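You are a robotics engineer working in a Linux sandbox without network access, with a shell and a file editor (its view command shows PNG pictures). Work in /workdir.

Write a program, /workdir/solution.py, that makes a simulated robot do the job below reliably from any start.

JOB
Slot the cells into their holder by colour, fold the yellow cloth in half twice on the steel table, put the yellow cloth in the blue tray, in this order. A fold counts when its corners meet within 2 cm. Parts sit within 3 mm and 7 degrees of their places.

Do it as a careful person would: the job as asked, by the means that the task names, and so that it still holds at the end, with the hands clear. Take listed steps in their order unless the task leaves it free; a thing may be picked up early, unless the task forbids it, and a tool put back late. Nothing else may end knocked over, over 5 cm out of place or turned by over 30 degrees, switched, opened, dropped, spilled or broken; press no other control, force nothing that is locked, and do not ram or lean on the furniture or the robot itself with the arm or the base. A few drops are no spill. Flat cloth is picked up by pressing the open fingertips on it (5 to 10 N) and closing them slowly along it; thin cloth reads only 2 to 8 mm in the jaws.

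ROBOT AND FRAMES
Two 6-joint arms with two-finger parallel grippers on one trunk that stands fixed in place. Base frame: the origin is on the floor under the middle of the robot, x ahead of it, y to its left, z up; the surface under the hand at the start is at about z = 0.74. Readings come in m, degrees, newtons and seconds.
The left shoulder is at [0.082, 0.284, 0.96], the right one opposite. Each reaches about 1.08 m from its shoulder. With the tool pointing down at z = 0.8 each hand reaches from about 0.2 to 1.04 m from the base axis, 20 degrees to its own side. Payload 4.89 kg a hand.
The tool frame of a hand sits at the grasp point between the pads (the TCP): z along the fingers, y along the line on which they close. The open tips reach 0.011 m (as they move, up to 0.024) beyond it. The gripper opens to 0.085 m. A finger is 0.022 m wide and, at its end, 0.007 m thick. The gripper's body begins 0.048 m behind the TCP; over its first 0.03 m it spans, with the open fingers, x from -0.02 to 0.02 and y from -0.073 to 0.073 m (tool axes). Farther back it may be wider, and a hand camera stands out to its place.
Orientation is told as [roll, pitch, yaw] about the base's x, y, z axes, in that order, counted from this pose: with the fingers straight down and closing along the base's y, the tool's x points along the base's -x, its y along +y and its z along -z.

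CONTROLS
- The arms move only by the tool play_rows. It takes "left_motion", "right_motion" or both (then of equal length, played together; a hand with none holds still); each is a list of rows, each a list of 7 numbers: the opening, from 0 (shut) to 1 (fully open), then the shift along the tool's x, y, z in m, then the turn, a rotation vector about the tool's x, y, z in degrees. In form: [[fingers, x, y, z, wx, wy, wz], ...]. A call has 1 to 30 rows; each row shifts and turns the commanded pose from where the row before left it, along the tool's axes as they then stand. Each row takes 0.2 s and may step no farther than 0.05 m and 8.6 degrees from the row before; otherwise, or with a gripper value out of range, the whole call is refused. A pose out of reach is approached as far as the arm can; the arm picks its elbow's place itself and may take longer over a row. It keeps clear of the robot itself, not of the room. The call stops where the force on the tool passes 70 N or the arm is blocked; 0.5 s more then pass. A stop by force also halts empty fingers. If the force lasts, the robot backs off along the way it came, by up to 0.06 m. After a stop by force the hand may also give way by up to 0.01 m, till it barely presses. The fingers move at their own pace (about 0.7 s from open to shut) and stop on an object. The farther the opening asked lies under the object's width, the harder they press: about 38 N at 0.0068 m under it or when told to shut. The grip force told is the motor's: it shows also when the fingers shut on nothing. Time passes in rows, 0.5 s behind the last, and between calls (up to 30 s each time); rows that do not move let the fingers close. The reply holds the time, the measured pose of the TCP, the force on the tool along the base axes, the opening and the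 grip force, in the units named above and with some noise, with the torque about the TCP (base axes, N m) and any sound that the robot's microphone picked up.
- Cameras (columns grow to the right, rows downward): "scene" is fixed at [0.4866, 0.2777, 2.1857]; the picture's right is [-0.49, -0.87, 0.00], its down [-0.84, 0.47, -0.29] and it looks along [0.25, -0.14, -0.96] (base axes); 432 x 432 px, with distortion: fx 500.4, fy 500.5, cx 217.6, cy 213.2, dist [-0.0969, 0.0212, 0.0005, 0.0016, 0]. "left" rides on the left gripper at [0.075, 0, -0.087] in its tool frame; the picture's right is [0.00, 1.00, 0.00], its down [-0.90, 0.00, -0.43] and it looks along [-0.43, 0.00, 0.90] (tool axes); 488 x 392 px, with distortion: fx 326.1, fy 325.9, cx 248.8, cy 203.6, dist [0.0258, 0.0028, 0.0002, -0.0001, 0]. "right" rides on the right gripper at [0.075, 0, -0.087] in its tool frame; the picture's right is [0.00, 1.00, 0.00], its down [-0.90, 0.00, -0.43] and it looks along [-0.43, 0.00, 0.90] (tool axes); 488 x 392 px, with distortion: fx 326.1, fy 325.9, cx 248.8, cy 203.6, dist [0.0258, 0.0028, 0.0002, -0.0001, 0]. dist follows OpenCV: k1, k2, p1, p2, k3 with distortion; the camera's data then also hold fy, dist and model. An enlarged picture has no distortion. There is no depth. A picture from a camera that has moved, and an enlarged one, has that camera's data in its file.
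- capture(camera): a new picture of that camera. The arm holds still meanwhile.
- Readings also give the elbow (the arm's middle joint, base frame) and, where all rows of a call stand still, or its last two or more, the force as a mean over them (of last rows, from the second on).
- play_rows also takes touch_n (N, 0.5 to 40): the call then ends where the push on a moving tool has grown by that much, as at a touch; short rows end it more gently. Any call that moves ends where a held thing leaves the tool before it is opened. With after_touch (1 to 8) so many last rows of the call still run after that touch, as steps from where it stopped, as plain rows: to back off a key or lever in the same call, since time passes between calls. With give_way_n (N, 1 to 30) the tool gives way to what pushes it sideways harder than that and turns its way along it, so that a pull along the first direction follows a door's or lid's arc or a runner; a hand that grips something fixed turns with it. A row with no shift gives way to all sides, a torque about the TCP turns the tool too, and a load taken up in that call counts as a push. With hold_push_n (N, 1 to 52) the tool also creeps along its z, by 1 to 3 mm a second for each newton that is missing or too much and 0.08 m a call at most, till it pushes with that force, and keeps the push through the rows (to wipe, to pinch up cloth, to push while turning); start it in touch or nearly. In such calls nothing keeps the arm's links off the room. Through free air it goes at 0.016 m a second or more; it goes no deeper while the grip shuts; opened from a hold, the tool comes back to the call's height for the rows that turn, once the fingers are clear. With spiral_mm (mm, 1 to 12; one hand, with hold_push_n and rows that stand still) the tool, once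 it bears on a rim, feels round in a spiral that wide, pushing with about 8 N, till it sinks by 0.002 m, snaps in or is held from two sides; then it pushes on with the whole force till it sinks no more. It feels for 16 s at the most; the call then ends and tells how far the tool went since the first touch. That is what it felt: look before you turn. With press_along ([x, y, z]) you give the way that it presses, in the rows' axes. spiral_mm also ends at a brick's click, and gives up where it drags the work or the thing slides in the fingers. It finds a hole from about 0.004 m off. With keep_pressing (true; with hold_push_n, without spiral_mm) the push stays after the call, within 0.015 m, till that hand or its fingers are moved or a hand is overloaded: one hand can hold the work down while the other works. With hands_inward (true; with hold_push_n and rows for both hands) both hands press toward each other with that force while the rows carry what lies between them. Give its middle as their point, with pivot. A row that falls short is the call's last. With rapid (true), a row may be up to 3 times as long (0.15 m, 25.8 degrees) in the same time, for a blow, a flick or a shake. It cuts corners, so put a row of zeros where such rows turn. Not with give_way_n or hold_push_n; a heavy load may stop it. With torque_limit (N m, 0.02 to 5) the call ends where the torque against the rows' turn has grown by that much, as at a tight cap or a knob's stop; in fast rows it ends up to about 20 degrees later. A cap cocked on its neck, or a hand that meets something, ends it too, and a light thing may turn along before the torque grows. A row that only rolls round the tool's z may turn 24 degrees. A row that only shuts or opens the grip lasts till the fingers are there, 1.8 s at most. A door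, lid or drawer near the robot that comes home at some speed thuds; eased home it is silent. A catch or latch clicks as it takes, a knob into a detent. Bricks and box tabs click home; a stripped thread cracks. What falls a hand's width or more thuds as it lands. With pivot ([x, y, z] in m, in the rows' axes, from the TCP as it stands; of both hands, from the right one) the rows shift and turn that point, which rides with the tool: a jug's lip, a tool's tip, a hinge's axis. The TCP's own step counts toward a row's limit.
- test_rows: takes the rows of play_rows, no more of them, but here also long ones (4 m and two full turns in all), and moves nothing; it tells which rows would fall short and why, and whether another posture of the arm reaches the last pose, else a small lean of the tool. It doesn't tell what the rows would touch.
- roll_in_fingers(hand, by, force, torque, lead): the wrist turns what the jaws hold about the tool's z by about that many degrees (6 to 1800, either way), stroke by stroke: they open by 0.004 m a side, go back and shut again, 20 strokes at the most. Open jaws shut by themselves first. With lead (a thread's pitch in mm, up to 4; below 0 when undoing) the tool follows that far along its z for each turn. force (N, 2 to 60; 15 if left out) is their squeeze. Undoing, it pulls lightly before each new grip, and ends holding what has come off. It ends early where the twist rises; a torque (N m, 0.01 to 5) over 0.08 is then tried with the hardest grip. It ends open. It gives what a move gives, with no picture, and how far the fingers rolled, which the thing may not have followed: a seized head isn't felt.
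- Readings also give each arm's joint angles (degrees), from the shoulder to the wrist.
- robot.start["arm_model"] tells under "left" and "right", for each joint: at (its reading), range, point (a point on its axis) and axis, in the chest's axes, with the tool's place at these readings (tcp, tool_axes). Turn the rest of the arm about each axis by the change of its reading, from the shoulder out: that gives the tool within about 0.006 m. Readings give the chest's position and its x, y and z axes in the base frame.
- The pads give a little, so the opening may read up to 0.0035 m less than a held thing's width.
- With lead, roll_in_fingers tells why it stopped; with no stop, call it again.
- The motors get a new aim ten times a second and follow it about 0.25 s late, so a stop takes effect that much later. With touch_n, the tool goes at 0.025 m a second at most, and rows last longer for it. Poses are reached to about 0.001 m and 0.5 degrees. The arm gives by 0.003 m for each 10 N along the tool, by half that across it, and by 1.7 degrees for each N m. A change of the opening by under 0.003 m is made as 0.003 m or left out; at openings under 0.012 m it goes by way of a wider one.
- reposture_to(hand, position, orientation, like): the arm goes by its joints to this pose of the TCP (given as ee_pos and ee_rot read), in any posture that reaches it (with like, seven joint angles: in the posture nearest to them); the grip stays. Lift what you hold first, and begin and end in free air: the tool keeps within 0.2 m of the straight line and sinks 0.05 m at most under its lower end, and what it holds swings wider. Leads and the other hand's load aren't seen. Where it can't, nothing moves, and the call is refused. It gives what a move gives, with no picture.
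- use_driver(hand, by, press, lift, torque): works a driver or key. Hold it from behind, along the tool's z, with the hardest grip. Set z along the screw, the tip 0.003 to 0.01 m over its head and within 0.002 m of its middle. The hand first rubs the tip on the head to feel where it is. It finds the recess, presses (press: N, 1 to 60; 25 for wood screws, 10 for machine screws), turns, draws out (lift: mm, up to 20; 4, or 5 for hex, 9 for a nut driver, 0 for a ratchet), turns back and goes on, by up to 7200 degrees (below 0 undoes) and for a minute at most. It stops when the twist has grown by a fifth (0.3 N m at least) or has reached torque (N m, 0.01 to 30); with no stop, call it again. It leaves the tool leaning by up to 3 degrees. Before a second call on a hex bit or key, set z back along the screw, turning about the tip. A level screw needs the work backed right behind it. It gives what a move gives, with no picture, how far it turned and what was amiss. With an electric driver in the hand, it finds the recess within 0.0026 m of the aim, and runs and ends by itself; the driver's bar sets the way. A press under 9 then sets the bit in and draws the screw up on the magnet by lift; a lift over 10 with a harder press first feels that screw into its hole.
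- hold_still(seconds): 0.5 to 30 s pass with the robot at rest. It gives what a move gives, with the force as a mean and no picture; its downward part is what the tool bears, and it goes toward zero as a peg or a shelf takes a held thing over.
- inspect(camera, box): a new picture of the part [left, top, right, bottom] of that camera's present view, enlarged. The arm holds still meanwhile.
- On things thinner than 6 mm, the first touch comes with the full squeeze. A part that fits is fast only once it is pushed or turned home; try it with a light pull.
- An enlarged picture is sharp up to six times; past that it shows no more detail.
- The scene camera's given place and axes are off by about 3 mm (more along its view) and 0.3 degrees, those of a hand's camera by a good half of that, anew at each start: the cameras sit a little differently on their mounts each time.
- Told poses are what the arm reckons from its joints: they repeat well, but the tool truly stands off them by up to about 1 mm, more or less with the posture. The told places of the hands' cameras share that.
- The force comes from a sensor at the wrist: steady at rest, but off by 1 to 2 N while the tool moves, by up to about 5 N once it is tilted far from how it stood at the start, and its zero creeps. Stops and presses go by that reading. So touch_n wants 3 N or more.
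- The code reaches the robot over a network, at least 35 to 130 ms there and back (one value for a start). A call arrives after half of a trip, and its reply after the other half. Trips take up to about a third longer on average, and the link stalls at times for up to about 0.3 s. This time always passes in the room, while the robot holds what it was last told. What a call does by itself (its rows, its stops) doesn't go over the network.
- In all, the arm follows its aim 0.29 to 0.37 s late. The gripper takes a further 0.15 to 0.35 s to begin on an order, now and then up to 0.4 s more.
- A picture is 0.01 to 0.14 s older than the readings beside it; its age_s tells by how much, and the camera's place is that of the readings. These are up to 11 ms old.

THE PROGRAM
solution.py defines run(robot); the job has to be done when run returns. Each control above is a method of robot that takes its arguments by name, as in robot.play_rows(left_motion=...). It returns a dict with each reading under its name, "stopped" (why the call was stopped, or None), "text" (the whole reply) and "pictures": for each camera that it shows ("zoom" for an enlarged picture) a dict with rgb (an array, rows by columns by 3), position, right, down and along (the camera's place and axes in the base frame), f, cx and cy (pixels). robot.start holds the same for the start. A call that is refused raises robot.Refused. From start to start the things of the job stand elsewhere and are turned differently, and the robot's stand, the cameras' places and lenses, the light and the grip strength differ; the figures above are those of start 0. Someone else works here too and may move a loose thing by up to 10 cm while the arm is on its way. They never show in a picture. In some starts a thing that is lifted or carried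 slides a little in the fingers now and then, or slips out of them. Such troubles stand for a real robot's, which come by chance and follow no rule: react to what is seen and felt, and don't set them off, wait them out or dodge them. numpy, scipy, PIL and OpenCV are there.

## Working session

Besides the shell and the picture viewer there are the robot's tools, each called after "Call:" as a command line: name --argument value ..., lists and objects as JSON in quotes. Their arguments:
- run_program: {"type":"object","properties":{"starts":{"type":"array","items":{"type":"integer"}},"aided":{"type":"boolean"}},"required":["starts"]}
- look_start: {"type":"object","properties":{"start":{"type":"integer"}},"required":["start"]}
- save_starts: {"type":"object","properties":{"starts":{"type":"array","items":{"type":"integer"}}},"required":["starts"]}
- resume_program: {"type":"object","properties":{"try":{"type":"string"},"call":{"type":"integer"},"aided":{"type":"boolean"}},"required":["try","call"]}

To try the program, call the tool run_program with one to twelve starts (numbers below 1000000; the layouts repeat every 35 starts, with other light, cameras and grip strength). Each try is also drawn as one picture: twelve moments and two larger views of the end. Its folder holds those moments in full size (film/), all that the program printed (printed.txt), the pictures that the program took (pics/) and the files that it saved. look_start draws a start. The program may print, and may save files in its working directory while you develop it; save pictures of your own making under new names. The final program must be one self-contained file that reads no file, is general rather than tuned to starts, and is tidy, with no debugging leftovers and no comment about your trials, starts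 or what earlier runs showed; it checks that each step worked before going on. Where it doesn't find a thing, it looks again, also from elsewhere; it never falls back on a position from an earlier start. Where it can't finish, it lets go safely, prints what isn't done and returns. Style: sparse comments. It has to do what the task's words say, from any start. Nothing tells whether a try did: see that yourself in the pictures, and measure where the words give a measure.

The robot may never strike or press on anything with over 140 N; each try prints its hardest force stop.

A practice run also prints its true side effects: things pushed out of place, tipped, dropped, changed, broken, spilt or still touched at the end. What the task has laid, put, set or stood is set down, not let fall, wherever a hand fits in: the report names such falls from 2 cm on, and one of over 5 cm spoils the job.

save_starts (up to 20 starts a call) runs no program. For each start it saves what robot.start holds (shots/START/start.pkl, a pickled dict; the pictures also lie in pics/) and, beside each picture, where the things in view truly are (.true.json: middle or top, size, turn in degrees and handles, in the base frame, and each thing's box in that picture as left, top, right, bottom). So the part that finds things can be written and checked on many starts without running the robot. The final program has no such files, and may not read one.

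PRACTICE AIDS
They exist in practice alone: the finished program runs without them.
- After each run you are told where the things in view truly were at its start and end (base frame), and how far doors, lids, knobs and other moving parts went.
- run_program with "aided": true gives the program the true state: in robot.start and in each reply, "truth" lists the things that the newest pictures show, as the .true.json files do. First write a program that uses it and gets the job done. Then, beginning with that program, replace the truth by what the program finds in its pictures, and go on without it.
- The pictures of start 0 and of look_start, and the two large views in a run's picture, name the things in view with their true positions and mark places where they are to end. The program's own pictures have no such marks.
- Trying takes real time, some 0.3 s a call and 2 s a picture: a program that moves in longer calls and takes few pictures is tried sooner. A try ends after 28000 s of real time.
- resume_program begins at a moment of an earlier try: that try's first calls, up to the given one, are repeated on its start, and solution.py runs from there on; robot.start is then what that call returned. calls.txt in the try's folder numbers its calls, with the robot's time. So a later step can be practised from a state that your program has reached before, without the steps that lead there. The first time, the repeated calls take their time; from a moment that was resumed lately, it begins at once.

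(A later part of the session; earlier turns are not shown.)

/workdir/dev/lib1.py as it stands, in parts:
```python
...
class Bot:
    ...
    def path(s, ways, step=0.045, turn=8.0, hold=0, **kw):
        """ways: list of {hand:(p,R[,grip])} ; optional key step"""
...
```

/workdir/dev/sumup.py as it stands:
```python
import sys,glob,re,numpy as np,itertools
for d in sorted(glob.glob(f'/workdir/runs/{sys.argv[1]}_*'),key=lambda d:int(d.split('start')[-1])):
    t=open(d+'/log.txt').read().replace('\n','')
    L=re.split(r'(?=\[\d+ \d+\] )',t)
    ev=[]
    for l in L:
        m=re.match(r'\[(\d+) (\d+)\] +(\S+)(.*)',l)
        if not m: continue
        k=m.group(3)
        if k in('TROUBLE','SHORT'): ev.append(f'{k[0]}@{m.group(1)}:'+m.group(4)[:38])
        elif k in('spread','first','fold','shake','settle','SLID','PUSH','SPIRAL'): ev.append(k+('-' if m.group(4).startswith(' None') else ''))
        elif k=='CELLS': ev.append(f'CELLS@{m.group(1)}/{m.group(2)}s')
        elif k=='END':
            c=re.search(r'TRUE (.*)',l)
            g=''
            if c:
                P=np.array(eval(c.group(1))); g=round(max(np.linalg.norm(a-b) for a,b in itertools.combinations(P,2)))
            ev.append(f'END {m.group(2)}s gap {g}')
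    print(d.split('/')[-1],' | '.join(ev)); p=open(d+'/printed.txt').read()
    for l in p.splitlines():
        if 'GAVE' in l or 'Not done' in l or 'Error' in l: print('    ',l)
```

Call:
run_program --starts '[36,42,43,47,48,49,50,51,52,57,58,62]'

```text
start 36: the program ran to its end; ended at 560 s after 306 calls; force stops 0; side effects: none; picture: runs/039_start36/film.png
truly, at the start (base frame, m): red reference cell middle [0.859, 0.511, 0.764], turned 95.0 degrees; orange reference cell middle [0.67, 0.192, 0.764], turned 160.0 degrees; yellow reference cell middle [0.74, 0.27, 0.764], turned -51.0 degrees; green reference cell middle [0.722, 0.491, 0.764], turned -72.0 degrees; blue reference cell middle [0.627, 0.205, 0.764], turned 122.0 degrees; purple reference cell middle [0.672, 0.29, 0.764], turned 136.0 degrees; pink reference cell middle [0.86, 0.135, 0.764], turned -57.0 degrees; white reference cell middle [0.689, 0.461, 0.764], turned 90.0 degrees; grey reference cell middle [0.757, 0.228, 0.764], turned -155.0 degrees; black reference cell middle [0.633, 0.253, 0.764], turned 58.0 degrees; yellow cloth middle [0.759, -0.023, 0.758], its own corners [[0.753, 0.042, 0.742], [0.835, -0.063, 0.741], [0.778, -0.127, 0.741], [0.608, 0.02, 0.741]], 31% lying open; steel table top [0.974, -0.01, 0.74], turned -90.0 degrees; cel tray top [0.79, -0.35, 0.744], turned -90.0 degrees; wooden cell holder middle [0.86, 0.3, 0.753], turned -90.0 degrees
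truly, at the end (base frame, m): red reference cell middle [0.882, 0.379, 0.772], turned -91.0 degrees; orange reference cell middle [0.882, 0.339, 0.772], turned -90.0 degrees; yellow reference cell middle [0.882, 0.298, 0.772], turned -90.0 degrees; green reference cell middle [0.881, 0.259, 0.772], turned -90.0 degrees; blue reference cell middle [0.881, 0.219, 0.772], turned -90.0 degrees; purple reference cell middle [0.84, 0.38, 0.772], turned -90.0 degrees; pink reference cell middle [0.84, 0.34, 0.772], turned -90.0 degrees; white reference cell middle [0.84, 0.3, 0.772], turned -90.0 degrees; grey reference cell middle [0.839, 0.259, 0.772], turned -90.0 degrees; black reference cell middle [0.839, 0.219, 0.772], turned -90.0 degrees; yellow cloth middle [0.785, -0.354, 0.748], its own corners [[0.706, -0.28, 0.749], [0.711, -0.28, 0.746], [0.713, -0.277, 0.747], [0.716, -0.278, 0.75]], 26% lying open; steel table top [0.974, -0.01, 0.74], turned -90.0 degrees; cel tray top [0.79, -0.35, 0.744], turned -90.0 degrees; blue tray middle [0.79, -0.35, 0.751], turned -90.0 degrees

start 42: the program ran to its end; ended at 535 s after 290 calls; force stops 0; side effects: none; picture: runs/039_start42/film.png
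truly, at the start (base frame, m): red reference cell middle [0.816, 0.468, 0.764], turned -129.0 degrees; orange reference cell middle [0.773, 0.186, 0.764], turned -154.0 degrees; yellow reference cell middle [0.819, 0.131, 0.764], turned -16.0 degrees; green reference cell middle [0.737, 0.535, 0.764], turned 90.0 degrees; blue reference cell middle [0.754, 0.346, 0.764], turned 176.0 degrees; purple reference cell middle [0.909, 0.455, 0.764], turned 20.0 degrees; pink reference cell middle [0.66, 0.153, 0.764], turned -63.0 degrees; white reference cell middle [0.627, 0.394, 0.764], turned -54.0 degrees; grey reference cell middle [0.78, 0.068, 0.764], turned -133.0 degrees; black reference cell middle [0.658, 0.201, 0.764], turned 62.0 degrees; yellow cloth middle [0.786, -0.054, 0.758], its own corners [[0.808, -0.021, 0.741], [0.836, -0.124, 0.741], [0.755, -0.161, 0.741], [0.685, 0.062, 0.741]], 32% lying open; steel table top [0.974, -0.01, 0.74], turned -90.0 degrees; cel tray top [0.79, -0.35, 0.744], turned -90.0 degrees; wooden cell holder middle [0.86, 0.3, 0.753], turned -90.0 degrees; blue tray middle [0.79, -0.35, 0.751], turned -90.0 degrees
truly, at the end (base frame, m): red reference cell middle [0.881, 0.38, 0.772], turned -90.0 degrees; orange reference cell middle [0.88, 0.34, 0.772], turned -90.0 degrees; yellow reference cell middle [0.88, 0.3, 0.772], turned -91.0 degrees; green reference cell middle [0.88, 0.26, 0.772], turned -90.0 degrees; blue reference cell middle [0.88, 0.22, 0.772], turned -90.0 degrees; purple reference cell middle [0.839, 0.38, 0.772], turned -90.0 degrees; pink reference cell middle [0.839, 0.34, 0.772], turned -91.0 degrees; white reference cell middle [0.838, 0.3, 0.772], turned -90.0 degrees; grey reference cell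 middle [0.839, 0.259, 0.772], turned -90.0 degrees; black reference cell middle [0.838, 0.22, 0.772], turned -90.0 degrees; yellow cloth middle [0.784, -0.355, 0.748], its own corners [[0.704, -0.281, 0.758], [0.714, -0.278, 0.746], [0.716, -0.278, 0.751], [0.718, -0.278, 0.752]], 26% lying open; steel table top [0.974, -0.01, 0.74], turned -90.0 degrees; cel tray top [0.79, -0.35, 0.744], turned -90.0 degrees; blue tray middle [0.79, -0.35, 0.751], turned -90.0 degrees

start 43: the program ran to its end; ended at 495 s after 281 calls; force stops 0; side effects: none; picture: runs/039_start43/film.png
truly, at the start (base frame, m): red reference cell middle [0.803, 0.427, 0.764], turned 156.0 degrees; orange reference cell middle [0.752, 0.428, 0.764], turned -100.0 degrees; yellow reference cell middle [0.933, 0.158, 0.764], turned 152.0 degrees; green reference cell middle [0.764, 0.565, 0.764], turned -6.0 degrees; blue reference cell middle [0.773, 0.133, 0.764], turned -29.0 degrees; purple reference cell middle [0.715, 0.301, 0.764], turned -58.0 degrees; pink reference cell middle [0.709, 0.16, 0.764], turned -106.0 degrees; white reference cell middle [0.677, 0.289, 0.764], turned 68.0 degrees; grey reference cell middle [0.829, 0.229, 0.764], turned -24.0 degrees; black reference cell middle [0.739, 0.267, 0.764], turned -91.0 degrees; yellow cloth middle [0.805, -0.027, 0.758], its own corners [[0.823, 0.016, 0.741], [0.852, -0.103, 0.741], [0.755, -0.136, 0.741], [0.722, 0.098, 0.744]], 32% lying open; steel table top [1.024, -0.01, 0.74], turned -90.0 degrees; cel tray top [0.84, -0.35, 0.744], turned -90.0 degrees; wooden cell holder middle [0.91, 0.3, 0.753], turned -90.0 degrees
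truly, at the end (base frame, m): red reference cell middle [0.932, 0.379, 0.772], turned -90.0 degrees; orange reference cell middle [0.932, 0.339, 0.772], turned -90.0 degrees; yellow reference cell middle [0.932, 0.299, 0.772], turned -90.0 degrees; green reference cell middle [0.932, 0.259, 0.772], turned -90.0 degrees; blue reference cell middle [0.932, 0.22, 0.772], turned -89.0 degrees; purple reference cell middle [0.89, 0.379, 0.772], turned -90.0 degrees; pink reference cell middle [0.89, 0.339, 0.772], turned -90.0 degrees; white reference cell middle [0.89, 0.299, 0.772], turned -90.0 degrees; grey reference cell middle [0.89, 0.259, 0.772], turned -90.0 degrees; black reference cell middle [0.89, 0.22, 0.772], turned -90.0 degrees; yellow cloth middle [0.834, -0.35, 0.748], its own corners [[0.755, -0.278, 0.755], [0.759, -0.278, 0.745], [0.761, -0.277, 0.751], [0.765, -0.276, 0.752]], 27% lying open; steel table top [1.024, -0.01, 0.74], turned -90.0 degrees; cel tray top [0.84, -0.35, 0.744], turned -90.0 degrees

start 47: the program ran to its end; ended at 505 s after 277 calls; force stops 0; side effects: none; picture: runs/039_start47/film.png
truly, at the start (base frame, m): red reference cell middle [0.848, 0.458, 0.764], turned 156.0 degrees; orange reference cell middle [0.654, 0.31, 0.764], turned 15.0 degrees; yellow reference cell middle [0.773, 0.029, 0.764], turned -69.0 degrees; green reference cell middle [0.609, 0.336, 0.764], turned -179.0 degrees; blue reference cell middle [0.702, 0.152, 0.764], turned 9.0 degrees; purple reference cell middle [0.717, 0.259, 0.764], turned -8.0 degrees; pink reference cell middle [0.742, 0.174, 0.764], turned -180.0 degrees; white reference cell middle [0.783, 0.315, 0.764], turned 4.0 degrees;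 grey reference cell middle [0.724, 0.063, 0.764], turned 0.0 degrees; black reference cell middle [0.648, 0.179, 0.764], turned 94.0 degrees; yellow cloth middle [0.755, -0.093, 0.758], its own corners [[0.784, -0.052, 0.741], [0.815, -0.165, 0.741], [0.724, -0.21, 0.741], [0.669, 0.032, 0.741]], 34% lying open; steel table top [0.974, -0.06, 0.74], turned -90.0 degrees; cel tray top [0.79, -0.4, 0.744], turned -90.0 degrees; wooden cell holder middle [0.86, 0.25, 0.753], turned -90.0 degrees; blue tray middle [0.79, -0.4, 0.751], turned -90.0 degrees
truly, at the end (base frame, m): red reference cell middle [0.88, 0.329, 0.772], turned -91.0 degrees; green reference cell middle [0.879, 0.209, 0.772], turned -91.0 degrees; blue reference cell middle [0.879, 0.169, 0.772], turned -90.0 degrees; grey reference cell middle [0.837, 0.209, 0.772], turned -90.0 degrees; black reference cell middle [0.837, 0.17, 0.772], turned -90.0 degrees; yellow cloth middle [0.785, -0.405, 0.748], its own corners [[0.705, -0.331, 0.752], [0.71, -0.333, 0.745], [0.713, -0.331, 0.748], [0.716, -0.327, 0.752]], 26% lying open; steel table top [0.974, -0.06, 0.74], turned -90.0 degrees; cel tray top [0.79, -0.4, 0.744], turned -90.0 degrees; blue tray middle [0.79, -0.4, 0.751], turned -90.0 degrees

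start 48: the program ran to its end; ended at 466 s after 269 calls; force stops 0; side effects: none; picture: runs/039_start48/film.png
truly, at the start (base frame, m): red reference cell middle [0.806, 0.37, 0.764], turned -40.0 degrees; orange reference cell middle [0.722, 0.324, 0.764], turned -39.0 degrees; yellow reference cell middle [0.763, 0.058, 0.764], turned -178.0 degrees; green reference cell middle [0.855, 0.397, 0.764], turned -177.0 degrees; blue reference cell middle [0.676, 0.183, 0.764], turned -37.0 degrees; purple reference cell middle [0.933, 0.399, 0.764], turned -105.0 degrees; pink reference cell middle [0.798, 0.145, 0.764], turned 93.0 degrees; white reference cell middle [0.744, 0.436, 0.764], turned 50.0 degrees; grey reference cell middle [0.648, 0.139, 0.764], turned -76.0 degrees; black reference cell middle [0.815, 0.224, 0.764], turned -132.0 degrees; yellow cloth middle [0.817, -0.101, 0.756], its own corners [[0.844, -0.061, 0.741], [0.857, -0.171, 0.741], [0.799, -0.223, 0.741], [0.697, -0.004, 0.742]], 34% lying open; steel table top [1.024, -0.06, 0.74], turned -90.0 degrees; cel tray top [0.84, -0.4, 0.744], turned -90.0 degrees
truly, at the end (base frame, m): red reference cell middle [0.935, 0.329, 0.772], turned -90.0 degrees; orange reference cell middle [0.935, 0.289, 0.772], turned -90.0 degrees; yellow reference cell middle [0.935, 0.249, 0.772], turned -90.0 degrees; green reference cell middle [0.935, 0.209, 0.772], turned -90.0 degrees; blue reference cell middle [0.935, 0.169, 0.772], turned -90.0 degrees; purple reference cell middle [0.894, 0.329, 0.772], turned -90.0 degrees; pink reference cell middle [0.893, 0.289, 0.772], turned -90.0 degrees; white reference cell middle [0.894, 0.249, 0.772], turned -90.0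 degrees; grey reference cell middle [0.893, 0.209, 0.772], turned -90.0 degrees; black reference cell middle [0.894, 0.169, 0.772], turned -90.0 degrees; yellow cloth middle [0.834, -0.401, 0.748], its own corners [[0.756, -0.327, 0.75], [0.76, -0.327, 0.745], [0.763, -0.324, 0.747], [0.769, -0.322, 0.751]], 26% lying open; steel table top [1.024, -0.06, 0.74], turned -90.0 degrees; cel tray top [0.84, -0.4, 0.744], turned -90.0 degrees

start 49: the program ran to its end; ended at 503 s after 272 calls; force stops 0; side effects: none; picture: runs/039_start49/film.png
truly, at the start (base frame, m): red reference cell middle [0.682, 0.399, 0.764], turned 30.0 degrees; orange reference cell middle [0.689, 0.352, 0.764], turned -85.0 degrees; yellow reference cell middle [0.857, 0.07, 0.764], turned -57.0 degrees; green reference cell middle [0.649, 0.513, 0.764], turned -16.0 degrees; blue reference cell middle [0.649, 0.248, 0.764], turned 64.0 degrees; purple reference cell middle [0.717, 0.479, 0.764], turned -125.0 degrees; pink reference cell middle [0.666, 0.169, 0.764], turned 21.0 degrees; white reference cell middle [0.708, 0.296, 0.764], turned -8.0 degrees; grey reference cell middle [0.779, 0.2, 0.764], turned 143.0 degrees; black reference cell middle [0.752, 0.25, 0.764], turned -98.0 degrees; yellow cloth middle [0.748, -0.014, 0.756], its own corners [[0.768, 0.025, 0.741], [0.784, -0.084, 0.741], [0.725, -0.116, 0.741], [0.658, 0.11, 0.741]], 31% lying open; steel table top [0.974, 0.04, 0.74], turned -90.0 degrees; cel tray top [0.79, -0.3, 0.744], turned -90.0 degrees; wooden cell holder middle [0.86, 0.35, 0.753], turned -90.0 degrees; blue tray middle [0.79, -0.3, 0.751], turned -90.0 degrees
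truly, at the end (base frame, m): red reference cell middle [0.881, 0.428, 0.772], turned -90.0 degrees; orange reference cell middle [0.881, 0.388, 0.772], turned -90.0 degrees; yellow reference cell middle [0.88, 0.349, 0.772], turned -90.0 degrees; green reference cell middle [0.88, 0.308, 0.772], turned -90.0 degrees; blue reference cell middle [0.88, 0.268, 0.772], turned -90.0 degrees; purple reference cell middle [0.839, 0.428, 0.772], turned -90.0 degrees; pink reference cell middle [0.839, 0.389, 0.772], turned -90.0 degrees; white reference cell middle [0.838, 0.348, 0.772], turned -90.0 degrees; grey reference cell middle [0.838, 0.308, 0.772], turned -90.0 degrees; black reference cell middle [0.838, 0.268, 0.772], turned -90.0 degrees; yellow cloth middle [0.782, -0.304, 0.748], its own corners [[0.704, -0.231, 0.751], [0.704, -0.234, 0.747], [0.708, -0.231, 0.747], [0.711, -0.229, 0.749]], 25% lying open; steel table top [0.974, 0.04, 0.74], turned -90.0 degrees; cel tray top [0.79, -0.3, 0.744], turned -90.0 degrees

start 50: the program ran to its end; ended at 834 s after 444 calls; force stops 0; side effects: none; picture: runs/039_start50/film.png
truly, at the start (base frame, m): red reference cell middle [0.758, 0.455, 0.764], turned 43.0 degrees; orange reference cell middle [0.743, 0.35, 0.764], turned -54.0 degrees; yellow reference cell middle [0.658, 0.057, 0.764], turned -53.0 degrees; green reference cell middle [0.643, 0.372, 0.764], turned -80.0 degrees; blue reference cell middle [0.685, 0.204, 0.764], turned -175.0 degrees; purple reference cell middle [0.787, 0.371, 0.764], turned 137.0 degrees; pink reference cell middle [0.739, 0.181, 0.764], turned -91.0 degrees; white reference cell middle [0.615, 0.241, 0.764], turned -75.0 degrees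; grey reference cell middle [0.721, 0.221, 0.764], turned -35.0 degrees; black reference cell middle [0.676, 0.16, 0.764], turned 75.0 degrees; yellow cloth middle [0.747, -0.101, 0.76], its own corners [[0.751, -0.062, 0.741], [0.824, -0.142, 0.741], [0.753, -0.194, 0.741], [0.609, -0.025, 0.741]], 30% lying open; steel table top [0.974, -0.06, 0.74], turned -90.0 degrees; cel tray top [0.79, -0.4, 0.744], turned -90.0 degrees; wooden cell holder middle [0.86, 0.25, 0.753], turned -90.0 degrees; blue tray middle [0.79, -0.4, 0.751], turned -90.0 degrees
truly, at the end (base frame, m): red reference cell middle [0.882, 0.329, 0.772], turned -90.0 degrees; orange reference cell middle [0.882, 0.289, 0.772], turned -90.0 degrees; yellow reference cell middle [0.882, 0.249, 0.772], turned -90.0 degrees; green reference cell middle [0.882, 0.209, 0.772], turned -90.0 degrees; blue reference cell middle [0.882, 0.169, 0.772], turned -90.0 degrees; purple reference cell middle [0.84, 0.329, 0.772], turned -90.0 degrees; pink reference cell middle [0.84, 0.289, 0.772], turned -90.0 degrees; white reference cell middle [0.84, 0.249, 0.772], turned -90.0 degrees; grey reference cell middle [0.84, 0.209, 0.772], turned -91.0 degrees; black reference cell middle [0.84, 0.169, 0.772], turned -90.0 degrees; yellow cloth middle [0.816, -0.021, 0.747], its own corners [[0.711, -0.035, 0.745], [0.832, -0.205, 0.761], [0.657, 0.012, 0.741], [0.881, 0.135, 0.78]], 51% lying open; steel table top [0.974, -0.06, 0.74], turned -90.0 degrees; cel tray top [0.79, -0.4, 0.744], turned -90.0 degrees; blue tray middle [0.79, -0.4, 0.751], turned -90.0 degrees
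Trying the cloth again: stopped in row 15 (right hand): the held thing left the tool; the commanded pose is now the measured one
Trying the cloth again: it is not in the fingers
Trying the cloth again: it is not in the fingers
Trying the cloth again: the cloth is not in sight
Trying the cloth again: the cloth is not in sight
Trying the cloth again: the cloth is not in sight
Trying the cloth again: the cloth is not in sight
GAVE UP the cloth is not folded and in the tray

start 51: the program ran to its end; ended at 826 s after 420 calls; force stops 0; side effects: none; picture: runs/039_start51/film.png
truly, at the start (base frame, m): red reference cell middle [0.812, 0.563, 0.764], turned -3.0 degrees; orange reference cell middle [0.764, 0.471, 0.764], turned -123.0 degrees; yellow reference cell middle [0.788, 0.297, 0.764], turned 160.0 degrees; green reference cell middle [0.688, 0.488, 0.764], turned -166.0 degrees; blue reference cell middle [0.667, 0.241, 0.764], turned 60.0 degrees; purple reference cell middle [0.612, 0.296, 0.764], turned -166.0 degrees; pink reference cell middle [0.721, 0.356, 0.764], turned -171.0 degrees; white reference cell middle [0.644, 0.366, 0.764], turned -61.0 degrees; grey reference cell middle [0.706, 0.137, 0.764], turned -145.0 degrees; black reference cell middle [0.735, 0.257, 0.764], turned -75.0 degrees; yellow cloth middle [0.78, -0.036, 0.758], its own corners [[0.8, 0.0, 0.741], [0.832, -0.101, 0.741], [0.767, -0.138, 0.741], [0.689, 0.083, 0.741]], 31% lying open; steel table top [0.974, 0.04, 0.74], turned -90.0 degrees; cel tray top [0.79, -0.3, 0.744], turned -90.0 degrees; blue tray middle [0.79, -0.3, 0.751], turned -90.0 degrees; wooden cell holder middle [0.86, 0.35, 0.753], turned -90.0 degrees
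truly, at the end (base frame, m): red reference cell middle [0.881, 0.43, 0.772], turned -90.0 degrees; orange reference cell middle [0.881, 0.391, 0.772], turned -90.0 degrees; yellow reference cell middle [0.881, 0.351, 0.772], turned -90.0 degrees; green reference cell middle [0.882, 0.31, 0.772], turned -90.0 degrees; blue reference cell middle [0.882, 0.271, 0.772], turned -89.0 degrees; purple reference cell middle [0.839, 0.431, 0.772], turned -90.0 degrees; white reference cell middle [0.839, 0.35, 0.772], turned -90.0 degrees; grey reference cell middle [0.839, 0.309, 0.772], turned -90.0 degrees; black reference cell middle [0.839, 0.27, 0.772], turned -90.0 degrees; yellow cloth middle [0.787, -0.301, 0.748], its own corners [[0.718, -0.226, 0.746], [0.715, -0.228, 0.745], [0.709, -0.229, 0.757], [0.729, -0.235, 0.748]], 27% lying open; steel table top [0.974, 0.04, 0.74], turned -90.0 degrees; cel tray top [0.79, -0.3, 0.744], turned -90.0 degrees
Trying the cloth again: stopped in row 14 (right hand): the held thing left the tool; the commanded pose is now the measured one
Trying the cloth again: it is not in the fingers
Trying the cloth again: it is not in the fingers
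Trying the cloth again: it is not in the fingers
Trying the cloth again: it is not in the fingers
Trying the cloth again: it is not in the fingers

start 52: the program ran to its end; ended at 486 s after 276 calls; force stops 0; side effects: none; picture: runs/039_start52/film.png
truly, at the start (base frame, m): red reference cell middle [0.651, 0.322, 0.764], turned 171.0 degrees; orange reference cell middle [0.625, 0.159, 0.764], turned -13.0 degrees; yellow reference cell middle [0.8, 0.025, 0.764], turned 123.0 degrees; green reference cell middle [0.687, 0.35, 0.764], turned -26.0 degrees; blue reference cell middle [0.664, 0.241, 0.764], turned 169.0 degrees; purple reference cell middle [0.706, 0.177, 0.764], turned -169.0 degrees; pink reference cell middle [0.784, 0.207, 0.764], turned -10.0 degrees; white reference cell middle [0.738, 0.37, 0.764], turned 118.0 degrees; grey reference cell middle [0.668, 0.036, 0.764], turned -175.0 degrees; black reference cell middle [0.763, 0.171, 0.764], turned -129.0 degrees; yellow cloth middle [0.799, -0.125, 0.758], its own corners [[0.819, -0.08, 0.741], [0.855, -0.182, 0.741], [0.779, -0.24, 0.741], [0.694, -0.022, 0.741]], 31% lying open; steel table top [0.974, -0.06, 0.74], turned -90.0 degrees; cel tray top [0.79, -0.4, 0.744], turned -90.0 degrees; wooden cell holder middle [0.86, 0.25, 0.753], turned -90.0 degrees; blue tray middle [0.79, -0.4, 0.751], turned -90.0 degrees
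truly, at the end (base frame, m): red reference cell middle [0.886, 0.329, 0.772], turned -90.0 degrees; orange reference cell middle [0.886, 0.289, 0.772], turned -90.0 degrees; yellow reference cell middle [0.886, 0.249, 0.772], turned -90.0 degrees; green reference cell middle [0.886, 0.209, 0.772], turned -90.0 degrees; blue reference cell middle [0.886, 0.17, 0.772], turned -90.0 degrees; purple reference cell middle [0.843, 0.33, 0.772], turned -90.0 degrees; pink reference cell middle [0.843, 0.289, 0.772], turned -90.0 degrees; white reference cell middle [0.844, 0.249, 0.772], turned -90.0 degrees; grey reference cell middle [0.844, 0.209, 0.772], turned -90.0 degrees; black reference cell middle [0.844, 0.169, 0.772], turned -90.0 degrees; yellow cloth middle [0.79, -0.402, 0.748], its own corners [[0.713, -0.326, 0.754], [0.715, -0.329, 0.747], [0.719, -0.327, 0.748], [0.719, -0.325, 0.751]], 26% lying open; steel table top [0.974, -0.06, 0.74], turned -90.0 degrees; cel tray top [0.79, -0.4, 0.744], turned -90.0 degrees; blue tray middle [0.79, -0.4, 0.751], turned -90.0 degrees

start 57: the program ran to its end; ended at 493 s after 277 calls; force stops 0; side effects: none; picture: runs/039_start57/film.png
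truly, at the start (base frame, m): red reference cell middle [0.676, 0.312, 0.764], turned -23.0 degrees; orange reference cell middle [0.712, 0.326, 0.764], turned 180.0 degrees; yellow reference cell middle [0.634, 0.057, 0.764], turned 162.0 degrees; green reference cell middle [0.615, 0.319, 0.764], turned 74.0 degrees; blue reference cell middle [0.735, 0.098, 0.764], turned 173.0 degrees; purple reference cell middle [0.812, 0.331, 0.764], turned 47.0 degrees; pink reference cell middle [0.775, 0.238, 0.764], turned 105.0 degrees; white reference cell middle [0.665, 0.204, 0.764], turned -66.0 degrees; grey reference cell middle [0.729, 0.156, 0.764], turned -41.0 degrees; black reference cell middle [0.688, 0.174, 0.764], turned -7.0 degrees; yellow cloth middle [0.757, -0.149, 0.759], its own corners [[0.75, -0.098, 0.741], [0.844, -0.176, 0.741], [0.798, -0.243, 0.741], [0.607, -0.095, 0.741]], 31% lying open; steel table top [0.974, -0.11, 0.74], turned -90.0 degrees; cel tray top [0.79, -0.45, 0.744], turned -90.0 degrees; blue tray middle [0.79, -0.45, 0.751], turned -90.0 degrees; wooden cell holder middle [0.86, 0.2, 0.753], turned -90.0 degrees
truly, at the end (base frame, m): red reference cell middle [0.881, 0.281, 0.772], turned -90.0 degrees; orange reference cell middle [0.881, 0.241, 0.772], turned -89.0 degrees; yellow reference cell middle [0.882, 0.201, 0.772], turned -90.0 degrees; green reference cell middle [0.882, 0.161, 0.772], turned -90.0 degrees; blue reference cell middle [0.883, 0.12, 0.772], turned -90.0 degrees; purple reference cell middle [0.839, 0.281, 0.772], turned -90.0 degrees; pink reference cell middle [0.839, 0.241, 0.772], turned -90.0 degrees; white reference cell middle [0.84, 0.201, 0.772], turned -90.0 degrees; grey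 reference cell middle [0.84, 0.16, 0.772], turned -90.0 degrees; black reference cell middle [0.84, 0.12, 0.772], turned -90.0 degrees; yellow cloth middle [0.789, -0.452, 0.748], its own corners [[0.712, -0.376, 0.752], [0.715, -0.38, 0.745], [0.717, -0.375, 0.746], [0.719, -0.375, 0.75]], 27% lying open; steel table top [0.974, -0.11, 0.74], turned -90.0 degrees; cel tray top [0.79, -0.45, 0.744], turned -90.0 degrees; blue tray middle [0.79, -0.45, 0.751], turned -90.0 degrees

start 58: the program ran to its end; ended at 492 s after 276 calls; force stops 0; side effects: none; picture: runs/039_start58/film.png
truly, at the start (base frame, m): red reference cell middle [0.802, 0.317, 0.764], turned -122.0 degrees; orange reference cell middle [0.766, 0.289, 0.764], turned 10.0 degrees; yellow reference cell middle [0.821, 0.106, 0.764], turned -23.0 degrees; green reference cell middle [0.698, 0.438, 0.764], turned -63.0 degrees; blue reference cell middle [0.668, 0.054, 0.764], turned -94.0 degrees; purple reference cell middle [0.817, 0.258, 0.764], turned 151.0 degrees; pink reference cell middle [0.74, 0.138, 0.764], turned -125.0 degrees; white reference cell middle [0.837, 0.313, 0.764], turned -123.0 degrees; grey reference cell middle [0.81, 0.172, 0.764], turned 34.0 degrees; black reference cell middle [0.67, 0.127, 0.764], turned -21.0 degrees; yellow cloth middle [0.821, -0.11, 0.758], its own corners [[0.843, -0.086, 0.741], [0.856, -0.18, 0.741], [0.779, -0.202, 0.741], [0.749, 0.02, 0.741]], 28% lying open; steel table top [1.024, -0.06, 0.74], turned -90.0 degrees; cel tray top [0.84, -0.4, 0.744], turned -90.0 degrees; blue tray middle [0.84, -0.4, 0.751], turned -90.0 degrees
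truly, at the end (base frame, m): red reference cell middle [0.936, 0.328, 0.772], turned -90.0 degrees; orange reference cell middle [0.936, 0.288, 0.772], turned -90.0 degrees; yellow reference cell middle [0.936, 0.249, 0.772], turned -90.0 degrees; green reference cell middle [0.937, 0.209, 0.772], turned -90.0 degrees; blue reference cell middle [0.936, 0.168, 0.772], turned -90.0 degrees; purple reference cell middle [0.894, 0.328, 0.772], turned -90.0 degrees; pink reference cell middle [0.895, 0.288, 0.772], turned -90.0 degrees; white reference cell middle [0.895, 0.248, 0.772], turned -90.0 degrees; grey reference cell middle [0.895, 0.208, 0.772], turned -90.0 degrees; black reference cell middle [0.895, 0.169, 0.772], turned -90.0 degrees; yellow cloth middle [0.835, -0.401, 0.748], its own corners [[0.76, -0.326, 0.749], [0.759, -0.328, 0.746], [0.761, -0.326, 0.748], [0.769, -0.324, 0.751]], 27% lying open; steel table top [1.024, -0.06, 0.74], turned -90.0 degrees; cel tray top [0.84, -0.4, 0.744], turned -90.0 degrees

start 62: the program ran to its end; ended at 521 s after 295 calls; force stops 0; side effects: none; picture: runs/039_start62/film.png
truly, at the start (base frame, m): red reference cell middle [0.803, 0.466, 0.764], turned -6.0 degrees; orange reference cell middle [0.635, 0.215, 0.764], turned 157.0 degrees; yellow reference cell middle [0.875, 0.069, 0.764], turned -135.0 degrees; green reference cell middle [0.675, 0.408, 0.764], turned -18.0 degrees; blue reference cell middle [0.73, 0.323, 0.764], turned 97.0 degrees; purple reference cell middle [0.827, 0.435, 0.764], turned -19.0 degrees; pink reference cell middle [0.738, 0.162, 0.764], turned 90.0 degrees; white reference cell middle [0.69, 0.228, 0.764], turned 136.0 degrees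; grey reference cell middle [0.798, 0.152, 0.764], turned -167.0 degrees; black reference cell middle [0.784, 0.276, 0.764], turned -39.0 degrees; yellow cloth middle [0.846, -0.023, 0.758], its own corners [[0.863, 0.017, 0.741], [0.904, -0.081, 0.741], [0.849, -0.131, 0.741], [0.736, 0.071, 0.742]], 30% lying open; steel table top [0.974, -0.01, 0.74], turned -90.0 degrees; cel tray top [0.79, -0.35, 0.744], turned -90.0 degrees; wooden cell holder middle [0.86, 0.3, 0.753], turned -90.0 degrees
truly, at the end (base frame, m): red reference cell middle [0.885, 0.38, 0.772], turned -91.0 degrees; orange reference cell middle [0.885, 0.341, 0.772], turned -90.0 degrees; yellow reference cell middle [0.885, 0.301, 0.772], turned -90.0 degrees; green reference cell middle [0.885, 0.261, 0.772], turned -91.0 degrees; blue reference cell middle [0.885, 0.221, 0.772], turned -90.0 degrees; purple reference cell middle [0.844, 0.381, 0.772], turned -90.0 degrees; pink reference cell middle [0.843, 0.341, 0.772], turned -90.0 degrees; white reference cell middle [0.843, 0.301, 0.772], turned -90.0 degrees; grey reference cell middle [0.843, 0.26, 0.772], turned -90.0 degrees; black reference cell middle [0.843, 0.221, 0.772], turned -90.0 degrees; yellow cloth middle [0.786, -0.35, 0.748], its own corners [[0.708, -0.274, 0.753], [0.714, -0.276, 0.745], [0.714, -0.271, 0.747], [0.718, -0.273, 0.75]], 27% lying open; steel table top [0.974, -0.01, 0.74], turned -90.0 degrees; cel tray top [0.79, -0.35, 0.744], turned -90.0 degrees; blue tray middle [0.79, -0.35, 0.751], turned -90.0 degrees
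```

```bash
cd /workdir; python3 dev/sumup.py 039 2>&1 | cut -c1-260; sed -n '/CELLS DONE/,$p' runs/039_start50/log.txt | grep -v "halfway\|agreed" | cut -c1-200 | head -70
```

```text
039_start36 PUSH | CELLS@190/322s | spread | first | fold | settle | END 557s gap 
039_start42 CELLS@183/307s | spread | first | fold | settle | END 531s gap 
039_start43 PUSH | CELLS@182/285s | spread | first | fold | settle | END 491s gap 
039_start47 PUSH | CELLS@180/292s | spread | first | fold | settle | END 501s gap 
039_start48 CELLS@170/259s | spread | first | fold | settle | END 463s gap 
039_start49 PUSH | PUSH | CELLS@174/289s | spread | first | fold | settle | END 499s gap 
039_start50 PUSH | PUSH | CELLS@183/295s | spread | T@209: stopped in row 15 (right hand): the h | spread | spread | spread | T@266: it is not in the fingers | spread | spread | spread | spread | spread | shake | spread | spread | T@365: it is not in the finge
     GAVE UP the cloth is not folded and in the tray
039_start51 PUSH | SPIRAL | PUSH | SPIRAL | PUSH | SPIRAL | PUSH | SPIRAL | PUSH | SPIRAL | PUSH | SPIRAL | PUSH | SPIRAL | PUSH | SPIRAL | CELLS@187/308s | spread | T@213: stopped in row 14 (right hand): the h | spread | spread | spread | T@263: it is not in 
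039_start52 CELLS@175/278s | spread | first | fold | settle | END 482s gap 
039_start57 CELLS@175/280s | spread | first | fold | settle | END 489s gap 
039_start58 PUSH | PUSH | PUSH | CELLS@175/274s | spread | first | fold | settle | END 488s gap 
039_start62 PUSH | CELLS@195/309s | spread | first | fold | settle | END 518s gap 
[183 295] CELLS DONE
[195 315] edge 0.5702
[199 324] look [ 0.1543 -0.1112] [0.2345 0.1636] -2.0546 0.7208 
[199 324] spread {'left': (array([ 0.6292, -0.0457]), -136.13104593285883, -90), 'right': (array([ 0.7372, -0.1743]), 41.253345746826994, -90)} [(array([ 0.668, -0.176]), 0.02), (array([ 0.753, -0.193
[204 334]   widths [0.0023, 0.0017]
[208 339]   stretch 0.2051 0.5697
[209 342] TROUBLE stopped in row 15 (right hand): the held thing left the tool; the commanded pose is now the measured one
[219 366] look [0.1152 0.0841] [0.2041 0.2961] -11.6878 0.6316 
[221 368] look [0.1173 0.0812] [0.2029 0.2964] -12.3308 0.6421 
[221 368] spread {'left': (array([0.7708, 0.0984]), -86.30758775404365, -90), 'right': (array([ 0.6481, -0.0375]), -26.40157904760018, 90)} [(array([0.575, 0.032]), 0.56), (array([ 0.637, -0.059]), 0.
[226 385]   widths [0.0032, 0.0029]
[230 390]   stretch 0.2193 0.2229
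[231 393]   widths [0.0032, 0.0029]
[237 399]   stretch 0.2515 2.35
[238 404]   widths [0.0032, 0.0029]
[242 413] look [ 0.2079 -0.016 ] [0.2859 0.3315] -12.115 0.8489 
[242 413] spread {'left': (array([0.8773, 0.1025]), -58.74867031768724, -90), 'right': (array([ 0.8456, -0.1756]), 5.91682440266483, 90)} [(array([ 0.609, -0.133]), 0.98), (array([ 0.848, -0.2  ]), 0.
[247 430]   widths [0.0061, 0.0067]
[248 431]   stretch 0.2787 2.7279
[249 435]   widths [0.0029, 0.0023]
[254 441]   stretch 0.2689 2.9032
[255 446]   widths [0.0029, 0.0023]
[259 455] look [ 0.2148 -0.0139] [0.2806 0.317 ] -7.9925 0.8641 
[261 457] look [ 0.2146 -0.0139] [0.2805 0.3171] -8.0458 0.8632 
[261 457] spread {'left': (array([0.6841, 0.1026]), -124.12983327645875, -90), 'right': (array([ 0.6453, -0.135 ]), 127.17900557712079, 90)} [(array([ 0.626, -0.15 ]), 0.95), (array([ 0.876, -0.185]),
[266 474]   widths [0.0049, 0.0]
[266 474] TROUBLE it is not in the fingers
[275 494] look [ 0.2109 -0.013 ] [0.2849 0.3168] -7.2382 0.8562 
[275 494] spread {'left': (array([0.8729, 0.109 ]), -49.8254939147331, -90), 'right': (array([ 0.886 , -0.1242]), 89.82783976262826, 90)} [(array([ 0.626, -0.15 ]), 0.79), (array([ 0.874, -0.181]), 0.
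[280 511]   widths [0.0055, 0.0043]
[281 513]   stretch 0.234 -0.0468
[282 516]   widths [0.0032, 0.0029]
[287 521]   stretch 0.2622 2.102
[288 525]   widths [0.0032, 0.0029]
[292 536] look [0.2016 0.0022] [0.3071 0.3182] -13.5284 0.8444 
[294 537] look [0.203  0.0014] [0.3071 0.3177] -14.1351 0.8449 
[294 537] spread {'left': (array([0.6784, 0.129 ]), -129.07024360997661, -90), 'right': (array([ 0.6135, -0.0975]), 127.52172927413415, 90)} [(array([ 0.594, -0.112]), 0.56), (array([ 0.894, -0.149]),
[294 537] bring [-0.043  -0.0305] 14.2847
[294 537] slide right [ 0.7532 -0.0186] 82.8576 [ 0.7158 -0.0534] 14.2847
[304 557] look [ 0.1838 -0.015 ] [0.3123 0.3174] -7.7669 0.8796 
[304 557] spread {'left': (array([0.6415, 0.1002]), -121.41556662568479, -90), 'right': (array([ 0.6004, -0.1322]), 129.54871910211838, 90)} [(array([ 0.581, -0.148]), 0.83), (array([ 0.893, -0.152]),
[304 557] bring [-0.0238 -0.0141] -89.2987
[304 557] slide right [ 0.744 -0.025] 134.6494 [ 0.7201 -0.0192] -89.2987
[314 581] look [ 0.15   -0.0026] [0.268 0.311] 37.503 0.8171 
[314 581] spread {'left': (array([0.6981, 0.1057]), 23.106100051926717, -90), 'right': (array([ 0.8747, -0.0197]), 95.96406643073692, 90)} [(array([ 0.878, -0.071]), 0.28), (array([ 0.899, -0.017]), 0
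[314 581] bring [ 0.01   -0.0264] -55.3818
[314 581] slide right [ 0.7302 -0.0226] 117.6909 [ 0.7194 -0.0486] -55.3818
[324 604] look [ 0.1517 -0.0273] [0.2541 0.3145] 8.9922 0.7529 
[324 604] spread {'left': (array([0.7606, 0.0607]), -12.069848794524091, -90), 'right': (array([ 0.8461, -0.1338]), 66.32950807024204, 90)} [(array([ 0.82 , -0.171]), 0.15), (array([ 0.869, -0.144]), 
[324 604] bring [ 0.0083 -0.0017] -24.2457
[324 604] shake right [ 0.8461 -0.1338] 66.3295
[329 615]   widths [0.002]
[337 634] look [ 0.0833 -0.1348] [0.1532 0.3459] -12.5269 0.5708 
[339 636] look [ 0.0827 -0.1315] [0.1527 0.346 ] -12.6743 0.5711 
[339 636] spread {'left': (array([0.6763, 0.0164]), -29.17048358804422, 90), 'right': (array([ 0.6024, -0.1527]), 130.22593107982192, 90)} [(array([ 0.584, -0.168]), 0.63), (array([ 0.613, -0.283]), 0
[344 654]   widths [0.0023, 0.0041]
[346 657]   stretch 0.1949 2.0212
[347 662]   widths [0.0023, 0.0035]
[351 665]   stretch 0.2174 2.1505
[352 670]   widths [0.0023, 0.0035]
[356 680] look [ 0.21   -0.0469] [0.2717 0.314 ] 21.5613 0.8068 
[358 681] look [ 0.2097 -0.0467] [0.2716 0.3143] 21.4456 0.8066 
[358 681] spread {'left': (array([0.6282, 0.0368]), -121.0602351444312, -90), 'right': (array([ 0.7268, -0.2107]), 153.18616351469893, 90)} [(array([ 0.716, -0.233]), 0.65), (array([ 0.871, -0.145]), 
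[363 700]   widths [0.0043, 0.0049]
[364 702]   stretch 0.2669 0.1386
[365 705]   widths [0.0023, 0.0003]
[365 705] TROUBLE it is not in the fingers
[375 728] look [0.0682 0.0755] [0.1899 0.3086] 2.0115 0.6808 
[377 731] look [0.0681 0.0742] [0.1906 0.3086] 2.0048 0.6887 
[377 731] spread {'left': (array([0.6157, 0.2054]), -152.10610526227484, -90), 'right': (array([ 0.599 , -0.0574]), 143.89572854852565, 90)} [(array([ 0.585, -0.077]), 0.34), (array([ 0.66, -0.03]), 0
```

```bash
cd /workdir && python3 - <<'E'
import cv2,glob,os,numpy as np,json
def looks(run,first):
    fs=sorted(glob.glob(f'runs/{run}/pics/*_right.png'),key=lambda f:int(os.path.basename(f).split('_')[0]))
    return [f for f in fs if int(os.path.basename(f).split('_')[0])>=first]
fs=looks('039_start50',230)
print(len(fs))
ims=[]
for f in fs[:30]:
    im=cv2.resize(cv2.imread(f),(310,249),interpolation=cv2.INTER_AREA); cv2.putText(im,os.path.basename(f)[:-4],(3,13),0,0.45,(0,255,0),1); ims.append(im)
while len(ims)%6: ims.append(0*ims[0])
cv2.imwrite('view/a.png',np.vstack([np.hstack(ims[i:i+6]) for i in range(0,len(ims),6)]))
E
```

```text
36
```

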